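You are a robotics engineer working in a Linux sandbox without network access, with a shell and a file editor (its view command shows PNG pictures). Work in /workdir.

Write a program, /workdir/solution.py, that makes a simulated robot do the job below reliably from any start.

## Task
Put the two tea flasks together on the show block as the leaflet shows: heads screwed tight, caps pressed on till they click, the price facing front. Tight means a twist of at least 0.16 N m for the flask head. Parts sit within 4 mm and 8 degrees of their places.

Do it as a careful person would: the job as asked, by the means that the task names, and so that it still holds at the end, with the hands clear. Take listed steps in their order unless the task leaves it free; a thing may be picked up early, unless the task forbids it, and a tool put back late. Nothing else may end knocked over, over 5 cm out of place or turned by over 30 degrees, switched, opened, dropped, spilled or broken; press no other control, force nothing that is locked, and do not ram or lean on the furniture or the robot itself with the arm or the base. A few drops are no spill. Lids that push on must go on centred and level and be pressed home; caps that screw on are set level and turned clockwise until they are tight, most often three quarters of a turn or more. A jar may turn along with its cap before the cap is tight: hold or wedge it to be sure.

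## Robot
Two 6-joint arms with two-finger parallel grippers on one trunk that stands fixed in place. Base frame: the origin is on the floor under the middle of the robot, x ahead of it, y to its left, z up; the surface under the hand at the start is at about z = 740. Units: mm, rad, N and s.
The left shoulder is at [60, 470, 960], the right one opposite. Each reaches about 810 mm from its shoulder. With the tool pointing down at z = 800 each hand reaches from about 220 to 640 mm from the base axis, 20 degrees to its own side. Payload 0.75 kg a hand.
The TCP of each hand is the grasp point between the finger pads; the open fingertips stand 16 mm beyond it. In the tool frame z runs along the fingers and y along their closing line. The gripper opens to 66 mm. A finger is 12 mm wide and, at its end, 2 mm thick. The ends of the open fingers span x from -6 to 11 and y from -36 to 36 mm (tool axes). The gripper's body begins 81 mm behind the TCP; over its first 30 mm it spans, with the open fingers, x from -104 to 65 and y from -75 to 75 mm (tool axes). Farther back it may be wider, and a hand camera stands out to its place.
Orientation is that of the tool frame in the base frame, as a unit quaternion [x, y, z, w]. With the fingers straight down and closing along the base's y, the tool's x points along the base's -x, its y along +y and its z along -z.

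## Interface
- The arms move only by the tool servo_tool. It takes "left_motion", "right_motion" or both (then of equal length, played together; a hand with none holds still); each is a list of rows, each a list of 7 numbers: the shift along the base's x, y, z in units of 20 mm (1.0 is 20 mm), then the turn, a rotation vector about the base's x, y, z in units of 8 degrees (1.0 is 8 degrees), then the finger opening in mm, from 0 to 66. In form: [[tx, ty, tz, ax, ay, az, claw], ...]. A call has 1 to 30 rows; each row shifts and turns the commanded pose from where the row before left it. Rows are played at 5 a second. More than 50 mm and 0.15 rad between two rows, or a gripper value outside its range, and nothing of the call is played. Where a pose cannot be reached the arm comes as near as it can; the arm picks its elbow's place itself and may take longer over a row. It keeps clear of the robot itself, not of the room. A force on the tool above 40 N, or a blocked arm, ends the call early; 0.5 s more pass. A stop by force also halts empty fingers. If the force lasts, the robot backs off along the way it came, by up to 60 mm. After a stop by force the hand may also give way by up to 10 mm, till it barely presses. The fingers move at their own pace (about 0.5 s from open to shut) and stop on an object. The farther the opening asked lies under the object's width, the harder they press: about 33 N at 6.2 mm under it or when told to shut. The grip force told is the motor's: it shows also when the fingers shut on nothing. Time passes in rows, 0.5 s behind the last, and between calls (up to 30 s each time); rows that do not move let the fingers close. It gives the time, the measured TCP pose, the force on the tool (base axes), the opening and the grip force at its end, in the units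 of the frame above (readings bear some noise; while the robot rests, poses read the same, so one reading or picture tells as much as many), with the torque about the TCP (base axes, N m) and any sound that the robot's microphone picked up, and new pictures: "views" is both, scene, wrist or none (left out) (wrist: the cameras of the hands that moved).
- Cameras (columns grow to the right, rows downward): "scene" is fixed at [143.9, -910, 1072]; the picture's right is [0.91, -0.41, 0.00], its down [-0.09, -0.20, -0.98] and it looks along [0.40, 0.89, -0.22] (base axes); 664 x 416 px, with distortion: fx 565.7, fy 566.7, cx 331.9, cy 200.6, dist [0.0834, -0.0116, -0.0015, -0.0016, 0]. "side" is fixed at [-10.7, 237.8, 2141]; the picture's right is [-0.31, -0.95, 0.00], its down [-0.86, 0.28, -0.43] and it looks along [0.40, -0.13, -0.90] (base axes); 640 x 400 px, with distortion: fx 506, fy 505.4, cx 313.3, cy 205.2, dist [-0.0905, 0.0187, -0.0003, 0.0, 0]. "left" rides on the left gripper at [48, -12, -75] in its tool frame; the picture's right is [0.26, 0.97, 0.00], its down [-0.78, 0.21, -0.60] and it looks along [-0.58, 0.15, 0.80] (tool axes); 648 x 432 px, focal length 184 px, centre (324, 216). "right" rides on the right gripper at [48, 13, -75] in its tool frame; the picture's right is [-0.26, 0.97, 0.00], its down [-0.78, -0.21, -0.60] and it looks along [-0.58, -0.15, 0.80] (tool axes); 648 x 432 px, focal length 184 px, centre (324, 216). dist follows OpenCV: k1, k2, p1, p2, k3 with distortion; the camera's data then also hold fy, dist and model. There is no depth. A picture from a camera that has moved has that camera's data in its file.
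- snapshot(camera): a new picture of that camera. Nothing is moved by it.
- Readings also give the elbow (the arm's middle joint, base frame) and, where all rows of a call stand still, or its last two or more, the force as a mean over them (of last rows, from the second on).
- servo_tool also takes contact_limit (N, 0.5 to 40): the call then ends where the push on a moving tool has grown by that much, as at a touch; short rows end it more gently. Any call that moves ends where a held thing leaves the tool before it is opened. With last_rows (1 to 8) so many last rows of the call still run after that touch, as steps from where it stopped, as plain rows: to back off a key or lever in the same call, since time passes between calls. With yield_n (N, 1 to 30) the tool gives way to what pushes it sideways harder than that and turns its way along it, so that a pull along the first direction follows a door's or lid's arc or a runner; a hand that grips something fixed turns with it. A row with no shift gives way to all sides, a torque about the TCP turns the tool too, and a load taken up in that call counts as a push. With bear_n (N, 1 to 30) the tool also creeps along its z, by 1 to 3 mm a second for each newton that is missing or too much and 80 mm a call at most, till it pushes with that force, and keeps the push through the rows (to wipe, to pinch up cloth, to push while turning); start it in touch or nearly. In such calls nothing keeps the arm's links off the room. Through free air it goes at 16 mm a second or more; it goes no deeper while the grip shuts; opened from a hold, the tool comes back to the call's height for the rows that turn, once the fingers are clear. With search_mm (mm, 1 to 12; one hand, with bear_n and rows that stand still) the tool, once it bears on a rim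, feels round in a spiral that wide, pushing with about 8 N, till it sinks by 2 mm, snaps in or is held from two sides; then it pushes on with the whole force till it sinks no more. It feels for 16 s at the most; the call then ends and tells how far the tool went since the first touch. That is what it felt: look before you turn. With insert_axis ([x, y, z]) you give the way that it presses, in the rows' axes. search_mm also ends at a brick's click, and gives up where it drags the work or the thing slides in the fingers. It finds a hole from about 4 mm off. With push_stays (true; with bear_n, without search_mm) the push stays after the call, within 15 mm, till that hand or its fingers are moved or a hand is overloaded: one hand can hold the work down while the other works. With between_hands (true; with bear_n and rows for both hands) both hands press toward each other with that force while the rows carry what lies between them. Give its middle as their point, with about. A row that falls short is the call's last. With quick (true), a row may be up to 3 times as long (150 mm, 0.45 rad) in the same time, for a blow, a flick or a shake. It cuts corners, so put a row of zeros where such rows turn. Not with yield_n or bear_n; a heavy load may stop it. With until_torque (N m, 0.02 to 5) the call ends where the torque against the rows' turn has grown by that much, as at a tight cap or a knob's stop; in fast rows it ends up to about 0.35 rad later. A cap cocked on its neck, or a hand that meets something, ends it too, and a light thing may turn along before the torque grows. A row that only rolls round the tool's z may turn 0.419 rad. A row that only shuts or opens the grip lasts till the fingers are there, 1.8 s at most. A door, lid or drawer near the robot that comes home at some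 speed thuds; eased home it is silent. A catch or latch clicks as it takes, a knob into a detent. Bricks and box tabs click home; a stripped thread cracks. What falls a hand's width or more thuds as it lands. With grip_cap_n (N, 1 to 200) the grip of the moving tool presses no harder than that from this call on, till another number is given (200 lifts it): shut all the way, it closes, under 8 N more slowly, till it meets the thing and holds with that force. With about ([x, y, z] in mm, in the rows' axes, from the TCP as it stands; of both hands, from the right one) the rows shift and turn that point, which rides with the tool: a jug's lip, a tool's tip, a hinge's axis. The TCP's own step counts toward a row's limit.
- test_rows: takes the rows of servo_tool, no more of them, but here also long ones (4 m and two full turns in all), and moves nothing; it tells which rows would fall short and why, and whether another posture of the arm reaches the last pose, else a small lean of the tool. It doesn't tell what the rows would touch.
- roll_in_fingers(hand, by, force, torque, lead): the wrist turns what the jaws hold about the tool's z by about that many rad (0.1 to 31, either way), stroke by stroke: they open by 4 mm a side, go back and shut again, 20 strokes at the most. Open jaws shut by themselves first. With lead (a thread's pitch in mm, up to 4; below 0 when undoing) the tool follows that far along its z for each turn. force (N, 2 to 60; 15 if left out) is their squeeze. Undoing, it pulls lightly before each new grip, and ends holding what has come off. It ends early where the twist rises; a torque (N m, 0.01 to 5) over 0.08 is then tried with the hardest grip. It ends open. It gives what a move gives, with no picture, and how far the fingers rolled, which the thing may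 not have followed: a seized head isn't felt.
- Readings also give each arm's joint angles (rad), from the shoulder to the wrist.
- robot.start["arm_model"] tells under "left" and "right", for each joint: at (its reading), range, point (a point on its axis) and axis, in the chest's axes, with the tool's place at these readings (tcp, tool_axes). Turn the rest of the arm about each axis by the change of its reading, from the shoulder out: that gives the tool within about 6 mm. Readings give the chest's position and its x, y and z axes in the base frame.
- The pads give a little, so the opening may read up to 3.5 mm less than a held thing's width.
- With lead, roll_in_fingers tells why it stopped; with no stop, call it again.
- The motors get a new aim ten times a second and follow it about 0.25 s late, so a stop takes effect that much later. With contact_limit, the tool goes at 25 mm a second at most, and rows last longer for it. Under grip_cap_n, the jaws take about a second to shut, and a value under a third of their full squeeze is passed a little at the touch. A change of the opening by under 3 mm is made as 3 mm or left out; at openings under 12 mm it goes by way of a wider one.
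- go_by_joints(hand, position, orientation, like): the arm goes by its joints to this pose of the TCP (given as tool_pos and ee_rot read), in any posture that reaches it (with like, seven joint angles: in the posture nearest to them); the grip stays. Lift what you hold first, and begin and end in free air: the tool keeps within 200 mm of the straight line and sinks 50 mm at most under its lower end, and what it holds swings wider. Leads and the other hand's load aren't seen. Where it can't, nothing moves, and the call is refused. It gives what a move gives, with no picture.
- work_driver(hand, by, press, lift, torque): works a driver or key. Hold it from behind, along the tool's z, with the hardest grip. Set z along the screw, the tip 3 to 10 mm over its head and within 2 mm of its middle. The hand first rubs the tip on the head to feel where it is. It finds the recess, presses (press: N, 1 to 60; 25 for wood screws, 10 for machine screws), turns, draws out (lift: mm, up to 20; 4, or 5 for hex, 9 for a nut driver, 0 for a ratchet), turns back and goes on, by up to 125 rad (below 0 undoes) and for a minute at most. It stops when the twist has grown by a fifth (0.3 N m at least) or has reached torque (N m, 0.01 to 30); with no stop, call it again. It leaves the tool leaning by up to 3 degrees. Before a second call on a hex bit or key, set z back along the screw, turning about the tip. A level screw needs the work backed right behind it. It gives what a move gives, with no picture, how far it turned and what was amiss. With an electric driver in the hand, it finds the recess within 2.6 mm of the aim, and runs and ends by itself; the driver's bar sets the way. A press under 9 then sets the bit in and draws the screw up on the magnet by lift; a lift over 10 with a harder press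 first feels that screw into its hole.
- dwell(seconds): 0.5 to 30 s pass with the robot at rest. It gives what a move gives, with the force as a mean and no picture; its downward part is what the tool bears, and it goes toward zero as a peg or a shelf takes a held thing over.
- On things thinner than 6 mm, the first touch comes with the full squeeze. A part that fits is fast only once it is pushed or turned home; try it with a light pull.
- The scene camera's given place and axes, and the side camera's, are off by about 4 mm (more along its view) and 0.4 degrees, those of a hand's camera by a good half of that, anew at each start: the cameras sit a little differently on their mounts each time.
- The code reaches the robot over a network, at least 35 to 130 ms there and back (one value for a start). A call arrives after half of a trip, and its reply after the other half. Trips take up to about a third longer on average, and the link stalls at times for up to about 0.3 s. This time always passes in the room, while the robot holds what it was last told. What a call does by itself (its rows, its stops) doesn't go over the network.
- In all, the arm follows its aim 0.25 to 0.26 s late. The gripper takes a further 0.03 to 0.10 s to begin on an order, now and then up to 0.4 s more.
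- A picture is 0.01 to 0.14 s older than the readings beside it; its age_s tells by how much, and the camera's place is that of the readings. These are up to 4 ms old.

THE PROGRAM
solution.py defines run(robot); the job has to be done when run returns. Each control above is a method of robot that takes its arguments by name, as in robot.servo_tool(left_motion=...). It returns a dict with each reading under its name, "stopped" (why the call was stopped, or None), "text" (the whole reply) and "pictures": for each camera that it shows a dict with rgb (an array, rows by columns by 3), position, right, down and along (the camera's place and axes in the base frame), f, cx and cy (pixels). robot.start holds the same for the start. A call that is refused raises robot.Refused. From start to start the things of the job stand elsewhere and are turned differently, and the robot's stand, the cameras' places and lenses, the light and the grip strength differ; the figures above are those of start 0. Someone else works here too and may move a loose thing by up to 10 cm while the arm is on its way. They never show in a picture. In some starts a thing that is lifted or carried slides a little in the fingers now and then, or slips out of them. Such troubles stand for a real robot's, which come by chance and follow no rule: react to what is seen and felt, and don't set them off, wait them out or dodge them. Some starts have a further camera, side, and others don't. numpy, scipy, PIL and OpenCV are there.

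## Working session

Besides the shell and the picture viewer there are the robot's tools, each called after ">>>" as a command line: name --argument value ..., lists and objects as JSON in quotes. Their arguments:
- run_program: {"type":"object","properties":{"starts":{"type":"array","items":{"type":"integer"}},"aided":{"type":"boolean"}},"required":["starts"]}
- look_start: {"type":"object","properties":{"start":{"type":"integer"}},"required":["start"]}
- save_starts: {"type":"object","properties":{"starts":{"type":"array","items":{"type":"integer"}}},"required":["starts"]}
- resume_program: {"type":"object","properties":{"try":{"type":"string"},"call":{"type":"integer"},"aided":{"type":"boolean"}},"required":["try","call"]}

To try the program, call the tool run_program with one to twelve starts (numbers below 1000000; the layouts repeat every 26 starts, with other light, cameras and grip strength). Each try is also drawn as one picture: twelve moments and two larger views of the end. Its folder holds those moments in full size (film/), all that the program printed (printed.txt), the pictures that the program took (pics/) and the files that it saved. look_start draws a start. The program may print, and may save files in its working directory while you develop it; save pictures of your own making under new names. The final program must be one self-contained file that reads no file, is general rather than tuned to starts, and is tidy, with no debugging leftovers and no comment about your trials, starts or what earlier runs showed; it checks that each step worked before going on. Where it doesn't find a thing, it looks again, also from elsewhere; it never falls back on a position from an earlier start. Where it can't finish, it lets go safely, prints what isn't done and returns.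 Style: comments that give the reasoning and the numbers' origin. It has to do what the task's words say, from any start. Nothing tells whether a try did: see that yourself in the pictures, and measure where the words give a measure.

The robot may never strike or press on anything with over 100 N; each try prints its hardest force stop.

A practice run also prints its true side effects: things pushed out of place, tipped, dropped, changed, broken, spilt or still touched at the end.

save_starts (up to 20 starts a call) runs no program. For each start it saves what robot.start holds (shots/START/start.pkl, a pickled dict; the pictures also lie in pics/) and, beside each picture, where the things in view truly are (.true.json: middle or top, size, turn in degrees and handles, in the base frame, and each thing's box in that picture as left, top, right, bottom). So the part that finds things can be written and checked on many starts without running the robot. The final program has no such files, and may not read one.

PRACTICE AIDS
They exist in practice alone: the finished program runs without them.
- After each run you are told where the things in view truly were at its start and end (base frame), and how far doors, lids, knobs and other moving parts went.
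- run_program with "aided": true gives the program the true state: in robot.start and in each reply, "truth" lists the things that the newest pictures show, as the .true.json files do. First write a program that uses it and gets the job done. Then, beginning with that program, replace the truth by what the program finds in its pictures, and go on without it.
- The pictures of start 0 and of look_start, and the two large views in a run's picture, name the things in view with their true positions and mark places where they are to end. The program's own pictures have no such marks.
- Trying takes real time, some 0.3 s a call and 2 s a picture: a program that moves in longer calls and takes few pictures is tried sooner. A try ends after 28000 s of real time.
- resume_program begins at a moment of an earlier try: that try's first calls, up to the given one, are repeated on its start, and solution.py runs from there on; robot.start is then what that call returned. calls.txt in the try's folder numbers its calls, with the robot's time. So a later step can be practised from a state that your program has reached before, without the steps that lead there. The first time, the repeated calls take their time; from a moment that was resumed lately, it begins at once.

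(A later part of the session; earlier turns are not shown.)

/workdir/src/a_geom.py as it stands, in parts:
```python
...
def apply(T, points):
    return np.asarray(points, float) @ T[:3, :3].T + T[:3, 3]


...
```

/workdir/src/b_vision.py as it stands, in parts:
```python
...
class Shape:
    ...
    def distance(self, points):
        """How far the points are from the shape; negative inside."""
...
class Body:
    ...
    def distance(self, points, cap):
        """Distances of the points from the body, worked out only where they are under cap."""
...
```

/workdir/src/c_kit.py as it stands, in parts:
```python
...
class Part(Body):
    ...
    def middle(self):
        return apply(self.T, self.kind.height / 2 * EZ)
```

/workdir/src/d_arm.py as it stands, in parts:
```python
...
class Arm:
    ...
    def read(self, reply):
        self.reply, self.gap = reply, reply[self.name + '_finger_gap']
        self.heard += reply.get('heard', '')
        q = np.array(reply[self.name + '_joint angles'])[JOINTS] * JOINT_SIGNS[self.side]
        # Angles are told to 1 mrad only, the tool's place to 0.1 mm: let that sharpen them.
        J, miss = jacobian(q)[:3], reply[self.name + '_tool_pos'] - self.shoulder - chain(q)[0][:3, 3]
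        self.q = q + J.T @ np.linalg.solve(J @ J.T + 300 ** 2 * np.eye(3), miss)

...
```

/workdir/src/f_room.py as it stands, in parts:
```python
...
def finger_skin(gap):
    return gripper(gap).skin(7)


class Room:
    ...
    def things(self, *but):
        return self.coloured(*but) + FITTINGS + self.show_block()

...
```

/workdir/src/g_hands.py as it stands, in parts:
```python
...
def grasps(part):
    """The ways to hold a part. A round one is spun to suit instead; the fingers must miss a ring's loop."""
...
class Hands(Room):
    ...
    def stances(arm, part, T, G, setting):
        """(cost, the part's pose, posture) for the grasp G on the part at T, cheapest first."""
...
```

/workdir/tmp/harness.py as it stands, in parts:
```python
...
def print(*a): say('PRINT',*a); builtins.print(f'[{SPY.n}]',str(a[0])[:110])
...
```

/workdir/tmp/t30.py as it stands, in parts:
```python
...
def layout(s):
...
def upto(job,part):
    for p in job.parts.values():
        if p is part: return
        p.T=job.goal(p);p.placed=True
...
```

```bash
cd /workdir && cat > tmp/t32.py <<'EOF'
exec(open('/workdir/tmp/t30.py').read())
for s,side in ((34,1),(36,-1)):
  job=layout(s);p=job.parts[STRAINER,side];upto(job,p);arm=job.arms[side]
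  print([(o.name,o.middle.round()) for o in job.parts.values() if o.side==side and not o.placed])
  names={id(TABLE):'table',id(BOARD):'board',id(LEAFLET):'leaflet'}
  for G in grasps(p):
    st=job.stances(arm,p,p.T,G,False)
    if st and st[0][0]<8:
      for c,T,q in st[:3]:
        tool=arm.tool(q);o=[]
        for nm,sk in(('finger',finger_skin(58)),('palm',PALM_SKIN)):
            for b in [TABLE,BOARD]+job.things(p):
                d=b.distance(apply(tool,sk),20)
                if d.min()<9: o.append((nm,getattr(b,'name',names.get(id(b))),d.min().round(1),sk[d.argmin()].round()))
        print(apply(G,PAD)[2].round(),round(np.arccos(-G[2,2])/DEG),round(c,1),'slope',tool[2,1].round(2),*[' '.join(map(str,x)) for x in o],sep=' | ')
EOF
timeout 550 python3 tmp/t32.py | head -40
```

```text
[('left strainer', array([191., 340., 760.])), ('left head', array([ 60., 396., 766.])), ('left cap', array([-84., 374., 757.]))]
15.0 | 130 | 3.1 | slope | -0.17 | finger table 4.0 [10. 32. 16.] | palm left head 3.2 [ 68.  28. -73.]
15.0 | 130 | 9.6 | slope | 0.0 | palm left head 5.1 [ 68.  28. -73.]
15.0 | 130 | 12.3 | slope | 0.0 | palm left head 5.1 [ 68.  28. -73.]
15.0 | 135 | 2.1 | slope | 0.0 | palm left head 4.7 [ 68.  28. -73.]
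15.0 | 135 | 2.9 | slope | -0.17 | finger table 4.2 [10. 32. 16.] | finger board 8.0 [ 21.  32. -16.] | palm table 6.1 [ 68.  28. -68.] | palm board 5.1 [ 68.  28. -68.] | palm left head 1.6 [  68.   28. -100.]
15.0 | 135 | 4.1 | slope | 0.0 | palm left head 4.7 [ 68.  28. -73.]
15.0 | 140 | 1.9 | slope | 0.0 | palm table 2.4 [ 68. -28. -68.] | palm board 1.4 [ 68. -28. -68.] | palm left head -3.4 [  68.   28. -100.]
15.0 | 140 | 2.7 | slope | 0.0 | palm table 2.4 [ 68. -28. -68.] | palm board 1.4 [ 68. -28. -68.] | palm left head -3.4 [  68.   28. -100.]
15.0 | 140 | 6.3 | slope | -0.17 | finger table 4.4 [10. 32. 16.] | finger board 6.9 [ 25.  45. -29.] | palm table -2.4 [ 68.  28. -68.] | palm board -0.1 [ 68.  28. -73.] | palm left head -6.5 [  68.   28. -100.]
15.0 | 145 | 1.9 | slope | 0.0 | finger board 8.5 [ 21. -32. -16.] | palm table -3.1 [ 68.  28. -73.] | palm board 1.8 [ 68.  -4. -86.] | palm left head -3.4 [  68.   28. -100.]
15.0 | 145 | 2.6 | slope | 0.0 | finger board 8.5 [ 21. -32. -16.] | palm table -3.1 [ 68.  28. -73.] | palm board 1.8 [ 68.  -4. -86.] | palm left head -3.4 [  68.   28. -100.]
15.0 | 145 | 3.6 | slope | -0.17 | finger table 4.3 [ 25.  45. -29.] | finger board 3.3 [ 25.  45. -29.] | palm table -3.9 [ 68.  28. -68.] | palm board 1.2 [ 68. -28. -68.] | palm left head -3.6 [  68.   28. -100.]
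15.0 | 150 | 1.8 | slope | -0.17 | finger table 0.7 [ 25.  45. -29.] | finger board -0.3 [ 25.  45. -29.] | finger left head 8.5 [ 26.  45. -81.] | palm table -12.2 [ 68.  28. -68.] | palm board 2.4 [  68.  -28. -100.] | palm left head -1.7 [  38.   42. -111.]
15.0 | 150 | 2.1 | slope | 0.0 | finger table 7.0 [ 21. -32. -16.] | finger board 6.0 [ 21. -32. -16.] | finger left head 8.9 [ 26.  51. -81.] | palm table -7.6 [ 68. -28. -68.] | palm board 1.4 [  68.   28. -100.] | palm left head -2.1 [  38.   42. -111.]
15.0 | 150 | 3.8 | slope | 0.0 | finger table 7.0 [ 21. -32. -16.] | finger board 6.0 [ 21. -32. -16.] | finger left head 8.9 [ 26.  51. -81.] | palm table -7.6 [ 68. -28. -68.] | palm board 1.4 [  68.   28. -100.] | palm left head -2.1 [  38.   42. -111.]
15.0 | 155 | 4.5 | slope | -0.17 | finger table -3.4 [ 32.  51. -50.] | finger board -0.5 [ 25.  52. -42.] | finger left head 7.5 [ 26.  45. -81.] | palm table -20.3 [ 68.  28. -68.] | palm board 1.3 [ 32.  75. -81.] | palm left head -11.2 [  38.   42. -111.]
15.0 | 155 | 5.8 | slope | 0.0 | finger table 4.6 [ 23. -33. -23.] | finger board 3.6 [ 23. -33. -23.] | finger left head 6.5 [ 26.  51. -81.] | palm table -15.9 [ 68. -28. -68.] | palm board 2.1 [  52.    4. -100.] | palm left head -4.8 [  38.   42. -111.]
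15.0 | 155 | 8.1 | slope | 0.0 | finger table 4.6 [ 23. -33. -23.] | finger board 3.6 [ 23. -33. -23.] | finger left head 6.5 [ 26.  51. -81.] | palm table -15.9 [ 68. -28. -68.] | palm board 2.1 [  52.    4. -100.] | palm left head -4.8 [  38.   42. -111.]
[('right strainer', array([ 193., -262.,  759.])), ('right head', array([  68., -380.,  766.])), ('right cap', array([-102., -370.,  757.]))]
15.0 | 130 | 2.3 | slope | 0.17 | finger table 2.4 [ 10. -32.  16.] | finger leaflet -11.4 [ -1.  45. -17.]
15.0 | 130 | 9.1 | slope | 0.0 | finger table 7.8 [ 10. -32.  16.] | finger leaflet -16.0 [ -1.  45. -17.]
15.0 | 130 | 11.7 | slope | 0.0 | finger table 7.8 [ 10. -32.  16.] | finger leaflet -16.0 [ -1.  45. -17.]
15.0 | 135 | 1.8 | slope | 0.0 | finger table 7.9 [ 10. -32.  16.] | finger leaflet -15.2 [ -1.  45. -17.]
15.0 | 135 | 2.5 | slope | 0.17 | finger table 2.5 [ 10. -32.  16.] | finger board 7.8 [ 21. -32. -16.] | finger leaflet -11.3 [14. 42. -9.] | palm table 5.8 [ 68. -28. -68.] | palm board 4.8 [ 68. -28. -68.]
15.0 | 135 | 3.7 | slope | 0.0 | finger table 7.9 [ 10. -32.  16.] | finger leaflet -15.2 [ -1.  45. -17.]
15.0 | 140 | 1.4 | slope | 0.0 | finger table 8.1 [ 10. -32.  16.] | finger leaflet -15.0 [ 15.  45. -15.] | palm table 2.1 [ 68. -28. -68.] | palm board 1.1 [ 68. -28. -68.]
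15.0 | 140 | 2.2 | slope | 0.0 | finger table 8.1 [ 10. -32.  16.] | finger leaflet -15.0 [ 15.  45. -15.] | palm table 2.1 [ 68. -28. -68.] | palm board 1.1 [ 68. -28. -68.]
15.0 | 140 | 5.4 | slope | 0.17 | finger table 2.8 [ 10. -32.  16.] | finger board 5.8 [ 25. -45. -29.] | finger leaflet -11.6 [14. 42. -9.] | palm table -2.7 [ 68. -28. -68.] | palm board 1.8 [ 68.   4. -68.]
15.0 | 145 | 1.5 | slope | 0.0 | finger table 8.3 [ 21. -32. -16.] | finger board 7.3 [ 21. -32. -16.] | finger leaflet -15.4 [ 15.  45. -15.] | palm table -2.9 [ 68.  28. -73.] | palm board 1.7 [ 68.  -4. -86.]
15.0 | 145 | 2.0 | slope | 0.0 | finger table 8.3 [ 21. -32. -16.] | finger board 7.3 [ 21. -32. -16.] | finger leaflet -15.4 [ 15.  45. -15.] | palm table -2.9 [ 68.  28. -73.] | palm board 1.7 [ 68.  -4. -86.]
15.0 | 145 | 3.4 | slope | 0.17 | finger table 3.1 [ 10. -32.  16.] | finger board 2.2 [ 25. -45. -29.] | finger leaflet -12.4 [ 18.  43. -15.] | palm table -4.2 [ 68. -28. -68.] | palm board -0.2 [ 68.  28. -73.]
15.0 | 150 | 1.5 | slope | 0.17 | finger table -0.4 [ 25. -45. -29.] | finger board -0.5 [ 25. -46. -31.] | finger leaflet -12.8 [ 18.  43. -15.] | palm table -12.5 [ 68. -28. -68.] | palm board 1.1 [ 53. -28. -87.]
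15.0 | 150 | 1.6 | slope | 0.0 | finger table 6.6 [ 23. -33. -23.] | finger board 5.6 [ 23. -33. -23.] | finger leaflet -15.4 [ 15.  45. -15.] | palm table -7.9 [ 68. -28. -68.] | palm board 1.3 [  68.   28. -100.]
15.0 | 150 | 3.1 | slope | 0.0 | finger table 6.6 [ 23. -33. -23.] | finger board 5.6 [ 23. -33. -23.] | finger leaflet -15.4 [ 15.  45. -15.] | palm table -7.9 [ 68. -28. -68.] | palm board 1.3 [  68.   28. -100.]
15.0 | 155 | 3.5 | slope | 0.17 | finger table -3.2 [ 25. -46. -31.] | finger board -0.3 [ 24. -33. -34.] | finger leaflet -13.8 [ 15.  45. -15.] | palm table -20.6 [ 68. -28. -68.] | palm board 0.9 [ 32. -75. -81.]
15.0 | 155 | 4.7 | slope | 0.0 | finger table 3.5 [ 23. -33. -23.] | finger board 2.5 [ 23. -33. -23.] | finger leaflet -15.2 [ 15.  45. -15.] | palm table -16.2 [ 68. -28. -68.] | palm board 2.1 [  52.    4. -100.]
15.0 | 155 | 6.3 | slope | 0.17 | finger table -3.2 [ 25. -46. -31.] | finger board -0.3 [ 24. -33. -34.] | finger leaflet -13.8 [ 15.  45. -15.] | palm table -20.6 [ 68. -28. -68.] | palm board 0.9 [ 32. -75. -81.]
```

```bash
cd /workdir && wc -l src/*.py && cat src/a_geom.py src/b_vision.py
```

```text
   89 src/a_geom.py
  296 src/b_vision.py
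   94 src/c_kit.py
  335 src/d_arm.py
  154 src/e_find.py
  191 src/f_room.py
  209 src/g_hands.py
  341 src/h_job.py
 1709 total
import copy
import functools
import itertools

import cv2
import numpy as np
from scipy.spatial import ConvexHull
from scipy.spatial.transform import Rotation

# ----------------------------------------------------------------------------
# Poses are 4 x 4 matrices, lengths are mm.
# ----------------------------------------------------------------------------
EX, EY, EZ = np.eye(3)
DEG = np.pi / 180


def unit(v):
    v = np.asarray(v, float)
    return v / np.maximum(np.linalg.norm(v, axis=-1, keepdims=True), 1e-9)


def rot(vector):
    return Rotation.from_rotvec(vector).as_matrix()


def rotvec(matrix):
    return Rotation.from_matrix(matrix[:3, :3]).as_rotvec()


def pose(t=(0, 0, 0), R=np.eye(3)):
    T = np.eye(4)
    T[:3, :3], T[:3, 3] = R, t
    return T


def inv(T):
    return pose(-T[:3, :3].T @ T[:3, 3], T[:3, :3].T)


def apply(T, points):
    return np.asarray(points, float) @ T[:3, :3].T + T[:3, 3]


def shifted(T, by):
    return pose(T[:3, 3] + by, T[:3, :3])


def turned(T, vector, about):
    R = rot(vector)
    return pose(R @ (T[:3, 3] - about) + about, R @ T[:3, :3])


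def angle_between(a, b):
    return np.arccos(np.clip(unit(a) @ unit(b), -1, 1))


def wrap(angle):
    return (angle + np.pi) % (2 * np.pi) - np.pi


def heading(vector):
    return np.arctan2(vector[1], vector[0])


def twist(T, origin):
    """The shift and the turn that lead from the pose origin to the pose T."""
    return np.r_[T[:3, 3] - origin[:3, 3], rotvec(T[:3, :3] @ origin[:3, :3].T)]


def moved(T, by):
    return pose(T[:3, 3] + by[:3], rot(by[3:]) @ T[:3, :3])


def spin(angle):
    return pose(R=rot(angle * EZ))


def spun_like(T, model):
    """The pose T, turned about its own z to be as like the model as it can."""
    M = T[:3, :3].T @ model[:3, :3]
    return T @ spin(np.arctan2(M[1, 0] - M[0, 1], M[0, 0] + M[1, 1]))


def levelled(T, z):
    return spun_like(pose(np.r_[T[:2, 3], z]), T)


def lean(T):
    return angle_between(T[:3, 2], EZ)


# ----------------------------------------------------------------------------
# Shapes: what hides what, and which edges a camera should see.
# ----------------------------------------------------------------------------
class Shape:
    """Tubes (round the own z), convex solids and thin rods, with the edges worth matching.

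    step is the direction in log-RGB in which the colour changes from the shape to
    whatever lies behind its outline; None where that can go either way.
    """

    def __init__(self, tubes=(), solids=(), rods=(), circles=(), lines=(), flanks=None, step=None):
        self.tubes = list(tubes)                # (inner radius, outer radius, low z, high z)
        self.rods = [(np.asarray(a, float), np.asarray(b, float), radius) for a, b, radius in rods]
        self.solids = [np.asarray(s, float) for s in solids] + [prism(*rod) for rod in self.rods]
        self.planes = [np.unique(ConvexHull(s).equations.round(5), axis=0) for s in self.solids]
        self.circles = list(circles)            # (radius, z)
        self.lines = [np.asarray(line, float) for line in lines]
        self.flanks = [t[1:] for t in self.tubes] if flanks is None else list(flanks)
        self.step = np.zeros(3) if step is None else unit(step)
        corners = [box((-r, r), (-r, r), (low, high)) for _, r, low, high in self.tubes] + self.solids + self.lines
        self.bounds = np.array([np.vstack(corners).min(0), np.vstack(corners).max(0)])

    def edges(self, eye, spacing):
        """Points and tangents of the edges; the flanks of tubes and rods depend on the eye."""
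        points, tangents, lines = [], [], list(self.lines)
        for radius, z in self.circles:
            points.append(circle(radius, z, max(24, int(2 * np.pi * radius / spacing))))
            tangents.append(np.cross(EZ, points[-1]) / radius)
        for radius, low, high in self.flanks:
            if np.hypot(*eye[:2]) > 1.05 * radius:
                for a in heading(eye) + np.array([-1, 1]) * np.arccos(radius / np.hypot(*eye[:2])):
                    x, y = radius * np.cos(a), radius * np.sin(a)
                    lines.append(np.array([[x, y, low], [x, y, high]]))
        for a, b, radius in self.rods:
            lines += [np.array([a, b]) + side * radius * unit(np.cross(b - a, eye - a)) for side in (1, -1)]
        for a, b in lines:
            n = max(2, int(np.linalg.norm(b - a) / spacing))
            points.append(a + (b - a) * ((np.arange(n) + 0.5) / n)[:, None])
            tangents.append(np.tile(unit(b - a), (n, 1)))
        return (np.vstack(points), np.vstack(tangents)) if points else (np.zeros((0, 3)),) * 2

    def hides(self, points, eye, slack=0.2):
        """Whether the way from each point to the eye runs through the shape, shrunk by slack."""
        way = eye - points
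        hidden = np.zeros(len(points), bool)
        with np.errstate(divide='ignore', invalid='ignore'):
            a = (way[:, :2] ** 2).sum(1)
            mid = -(points[:, :2] * way[:, :2]).sum(1) / a
            nearest = (points[:, :2] ** 2).sum(1) - a * mid ** 2
            for inner, outer, low, high in self.tubes:
                t0, t1 = (low + slack - points[:, 2]) / way[:, 2], (high - slack - points[:, 2]) / way[:, 2]
                half = np.sqrt(((outer - slack) ** 2 - nearest) / a)
                enter = np.maximum(np.maximum(np.minimum(t0, t1), mid - half), 0)
                leave = np.minimum(np.minimum(np.maximum(t0, t1), mid + half), 1)
                bore = np.sqrt(((inner + slack) ** 2 - nearest) / a) if inner else np.nan
                hidden |= (enter < leave) & ~((enter > mid - bore) & (leave < mid + bore))
            for planes in self.planes:
                height, rate = points @ planes[:, :3].T + planes[:, 3] + slack, way @ planes[:, :3].T
                t = -height / np.where(rate == 0, 1e-12, rate)
                hidden |= np.where(rate < 0, t, 0).max(1).clip(0) < np.where(rate >= 0, t, 1).min(1).clip(None, 1)
        return hidden

    def distance(self, points):
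        """How far the points are from the shape; negative inside."""
        r, z = np.hypot(points[:, 0], points[:, 1]), points[:, 2]
        nearest = np.full(len(points), np.inf)
        for inner, outer, low, high in self.tubes:
            dr, dz = np.maximum(r - outer, inner - r) if inner else r - outer, np.maximum(low - z, z - high)
            nearest = np.minimum(nearest, np.hypot(dr.clip(0), dz.clip(0)) + np.maximum(dr, dz).clip(None, 0))
        for planes in self.planes:
            nearest = np.minimum(nearest, (points @ planes[:, :3].T + planes[:, 3]).max(1))
        return nearest

    def skin(self, spacing):
        """Points spread over the outside of the shape."""
        points = []
        for _, outer, low, high in self.tubes:
            for z in np.linspace(low, high, 2 + int((high - low) / spacing)):
                points.append(circle(outer, z, 4 + int(2 * np.pi * outer / spacing)))
        for corners in self.solids:
            for a, b, c in corners[ConvexHull(corners).simplices]:
                n = 1 + int(2 * max(np.linalg.norm([a - b, b - c, c - a], axis=1)) / spacing)
                points.append([(i * a + j * b + (n - i - j) * c) / n for i in range(n + 1) for j in range(n + 1 - i)])
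        points = np.vstack(self.solids + points)
        first = np.unique(np.round(points / spacing), axis=0, return_index=True)[1]
        return points[np.union1d(first, np.arange(sum(len(s) for s in self.solids)))]


def circle(radius, z, n):
    a = np.linspace(0, 2 * np.pi, n, endpoint=False)
    return np.c_[radius * np.cos(a), radius * np.sin(a), z + 0 * a]


def prism(a, b, radius):
    rim = Rotation.align_vectors([b - a], [EZ])[0].apply(circle(radius, 0, 8))
    return np.vstack([a + rim, b + rim])


def box(x, y, z):
    return np.array(list(itertools.product(x, y, z)), float)


def loop(corners):
    corners = list(corners)
    return list(zip(corners, corners[1:] + corners[:1]))


def outline(x, y, z):
    return loop([(x[0], y[0], z), (x[1], y[0], z), (x[1], y[1], z), (x[0], y[1], z)])


class Body:
    def __init__(self, shape, T):
        self.shape, self.T = shape, T

    def hides(self, points, eye, slack=0.2):
        local = np.linalg.inv(self.T)
        points, eye = apply(local, points), apply(local, eye)
        # Only lines of sight that pass the shape's bounding ball need the full test.
        middle, radius = self.shape.bounds.mean(0), np.linalg.norm(np.ptp(self.shape.bounds, axis=0)) / 2
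        hidden = np.linalg.norm(np.cross(unit(points - eye), middle - eye), axis=1) < radius + abs(slack)
        if hidden.any():
            hidden[hidden] = self.shape.hides(points[hidden], eye, slack)
        return hidden

    def distance(self, points, cap):
        """Distances of the points from the body, worked out only where they are under cap."""
        local = apply(inv(self.T), points)
        near = ((local > self.shape.bounds[0] - cap) & (local < self.shape.bounds[1] + cap)).all(1)
        result = np.full(len(points), float(cap))
        result[near] = self.shape.distance(local[near]).clip(None, cap)
        return result


class Picture:
    """One camera picture; T is the camera's pose (right, down, along) as far as it is known."""

    def __init__(self, data):
        self.rgb = cv2.GaussianBlur(np.asarray(data['rgb'], np.float32), (0, 0), 0.6)
        # In logarithms a shadow shifts all three colours alike and exposure drops out.
        self.log = np.log(self.rgb + 12)
        axes = Rotation.from_matrix(np.array([data['right'], data['down'], data['along']]).T)
        self.T = pose(data['position'], axes.as_matrix())
        self.f = np.array([data['f'], data.get('fy', data['f'])])
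        self.centre = np.array([data['cx'], data['cy']]) - 0.5      # counted from the first pixel's middle
        self.dist = data.get('dist')
        self.size = np.array(self.rgb.shape[1::-1])
        self.screens, self.other_arm = [], []   # the robot's bodies in the way; the first ride with this camera

    @property
    def eye(self):
        return self.T[:3, 3]

    def project(self, points):
        p = apply(inv(self.T), points)
        xy = p[..., :2] / np.maximum(p[..., 2:], 1e-3)
        if self.dist is not None:
            k1, k2, p1, p2, k3 = self.dist
            xy = xy.clip(-1.2, 1.2)             # the lens polynomial folds back far outside the picture
            x, y = xy[..., 0], xy[..., 1]
            r2 = x * x + y * y
            gain = 1 + r2 * (k1 + r2 * (k2 + r2 * k3))
            xy = np.stack([x * gain + 2 * p1 * x * y + p2 * (r2 + 2 * x * x),
                           y * gain + 2 * p2 * x * y + p1 * (r2 + 2 * y * y)], -1)
        return xy * self.f + self.centre

    def shows(self, uv, margin=3):
        return ((uv > margin) & (uv < self.size - 1 - margin)).all(-1)

    def sees(self, points, things=(), slack=-0.5):
        """Whether the points are in the picture, and behind neither the robot nor the things."""
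        seen = self.shows(self.project(points))
        for body in self.screens:
            seen[seen] = ~body.hides(apply(inv(self.T), points[seen]), np.zeros(3), min(slack, -1.0))
        for body in [*things, *self.other_arm]:
            seen[seen] = ~body.hides(points[seen], self.eye, slack)
        return seen

    def at(self, image, uv):
        flat = np.asarray(uv, np.float32).reshape(-1, 2)
        pad = np.zeros((1000 - len(flat) % 1000, 2), np.float32)    # remap wants a 2-D map of modest size
        grid = np.vstack([flat, pad]).reshape(-1, 1000, 2)
        out = cv2.remap(image, grid, None, cv2.INTER_LINEAR, borderMode=cv2.BORDER_REPLICATE)
        return out.reshape(-1, *image.shape[2:])[:len(flat)].reshape(*np.shape(uv)[:-1], *image.shape[2:])


class Edges:
    """The edges of some bodies that a picture should show, and the colour steps found across them."""

    def __init__(self, picture, bodies, others, reach, outlines_only=False, gap_px=3.0):
        self.picture, eye = picture, picture.eye
        points, tangents, steps, owners = [], [], [], []
        for k, body in enumerate(bodies):
            local = apply(np.linalg.inv(body.T), eye)
            p, t = body.shape.edges(local, max(1.0, gap_px * np.linalg.norm(local) / picture.f[0]))
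            # An edge with the shape on just one side of it is part of the outline.
            side, far = 0.8 * unit(np.cross(t, p - local)), local + 3 * (p - local)
            inside = (body.shape.hides(far + 3 * side, local, 0).astype(int)
                      - body.shape.hides(far - 3 * side, local, 0))
            if not (body.shape.tubes or body.shape.solids):
                inside[:] = 1                   # bare lines are listed with the inside on their left
            keep = (inside != 0) if outlines_only else np.ones(len(p), bool)
            points.append(apply(body.T, p[keep]))
            tangents.append(t[keep] @ body.T[:3, :3].T)
            steps.append(inside[keep, None] * body.shape.step * np.linalg.det(body.T))
            owners.append(np.full(keep.sum(), k))
        points, tangents, steps, owners = (np.concatenate(a) for a in (points, tangents, steps, owners))
        seen = picture.sees(points, others)
        for body in bodies:
            seen[seen] = ~body.hides(points[seen], eye)
        self.points, self.steps, self.owners = points[seen], steps[seen], owners[seen]
        self.uv = picture.project(self.points)
        along = unit(picture.project(self.points + 0.1 * tangents[seen]) - self.uv)
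        self.normals = np.c_[-along[:, 1], along[:, 0]]
        self.search(along, reach)

    def search(self, along, reach):
        """Up to six colour steps within reach of each point, to a fraction of a pixel."""
        picture = self.picture
        s = np.arange(-reach - 2, reach + 2.1, 0.5 if reach < 8 else 1.0)
        k = int(round(1 / (s[1] - s[0])))
        uv = self.uv[:, None] + s[:, None] * self.normals[:, None]
        profile = sum(picture.at(picture.rgb, uv + d * along[:, None]) for d in (-1.2, 0, 1.2)) / 3
        # Differences of the plain values put an edge where it is; dividing by the brightness
        # a little farther off on both sides weighs it the same in light and in shade.
        level = cv2.blur(profile, (6 * k + 1, 1))[:, k:-k] + 12 if len(uv) else profile[:, k:-k]
        change = (profile[:, 2 * k:] - profile[:, :-2 * k]) / level
        signed = self.steps.any(1)[:, None]
        strength = np.where(signed, (change * self.steps[:, None]).sum(2), np.linalg.norm(change, axis=2))
        before, here, after = strength[:, :-2], strength[:, 1:-1], strength[:, 2:]
        peak = (here > before) & (here >= after) & (here > 0.02) & picture.shows(uv[:, k + 1:-k - 1], 1)
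        place = s[k + 1:-k - 1] + (after - before) / np.maximum(2 * here - before - after, 1e-6) / (2 * k)
        best = np.argsort(-np.where(peak, here, 0), axis=1)[:, :6]
        self.offsets = np.take_along_axis(place, best, 1)
        found = np.take_along_axis(np.where(peak, here, 0), best, 1)
        self.weights = found ** 2 / (found ** 2 + 0.1 ** 2)     # grain stays under 0.05, true edges pass 0.1

    def shift(self, move):
        return ((self.picture.project(apply(move, self.points)) - self.uv) * self.normals).sum(1)

    def pull(self, shift, sigma):
        """How sure each point is to have its edge nearby, and how far off that lies (pixels)."""
        miss = self.offsets - shift[:, None]
        vote = self.weights * np.exp(-0.5 * (miss / sigma) ** 2)
        total = vote.sum(1)
        return total / (total + 0.15), (vote * miss).sum(1) / np.maximum(total, 1e-9)

    def support(self, shift=0.0, sigma=1.0):
        miss = self.offsets - np.reshape(shift, (-1, 1))
        return (self.weights * np.exp(-0.5 * (miss / sigma) ** 2)).max(1, initial=0)


def freedom(shift=(0, 0, 0), turn=(0, 0, 0), axes=np.eye(3)):
    """One column (shift, turn) for each way that a thing may be off, scaled to one sigma (mm, degrees)."""
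    B = np.zeros((6, 6))
    B[:3, :3], B[3:, 3:] = axes * np.broadcast_to(shift, 3), axes * np.broadcast_to(turn, 3) * DEG
    return B[:, B.any(0)]


class Fit:
    """The rigid move that lays the bodies' edges on those in the pictures.

    stages are (search reach in pixels, outlines only). Each stage shares every point out
    among the steps found near it, with a window that narrows from round to round.
    """

    def __init__(self, pictures, bodies, others, about, free, stages=((6, False), (3, False)), start=None):
        def move(a):
            twist = free @ a
            return shifted(turned(np.eye(4), twist[3:], about), twist[:3])

        a = np.zeros(free.shape[1]) if start is None else np.array(start, float)
        for reach, outlines_only in stages:
            placed = [Body(b.shape, move(a) @ b.T) for b in bodies]
            self.edges = [Edges(p, placed, others, reach, outlines_only) for p in pictures]
            back = inv(move(a))
            shifts = [e.shift(np.eye(4)) for e in self.edges]
            slopes = [np.stack([e.shift(move(a + 0.01 * d) @ back) / 0.01 for d in np.eye(len(a))], 1)
                      for e in self.edges]
            for sigma in np.geomspace(reach / 2, max(0.6, reach / 10), 8):
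                info, gradient = np.eye(len(a)), -a
                for e, shift, J in zip(self.edges, shifts, slopes):
                    sure, miss = e.pull(shift, sigma)
                    # Neighbouring points err together, so each counts as if twice as noisy.
                    w = sure / (2 * sigma) ** 2
                    info, gradient = info + (J.T * w) @ J, gradient + J.T @ (w * miss)
                a = a + np.linalg.solve(info, gradient)
                shifts = [e.shift(move(a) @ back) for e in self.edges]
        self.move, self.a, self.doubt = move(a), a, np.linalg.inv(info)
        self.covariance = free @ self.doubt @ free.T
        self.supports = [e.support(shift) for e, shift in zip(self.edges, shifts)]
        self.count = sum(len(s) for s in self.supports)
        self.total = sum(s.sum() for s in self.supports)
        self.support = self.total / max(self.count, 1)
```

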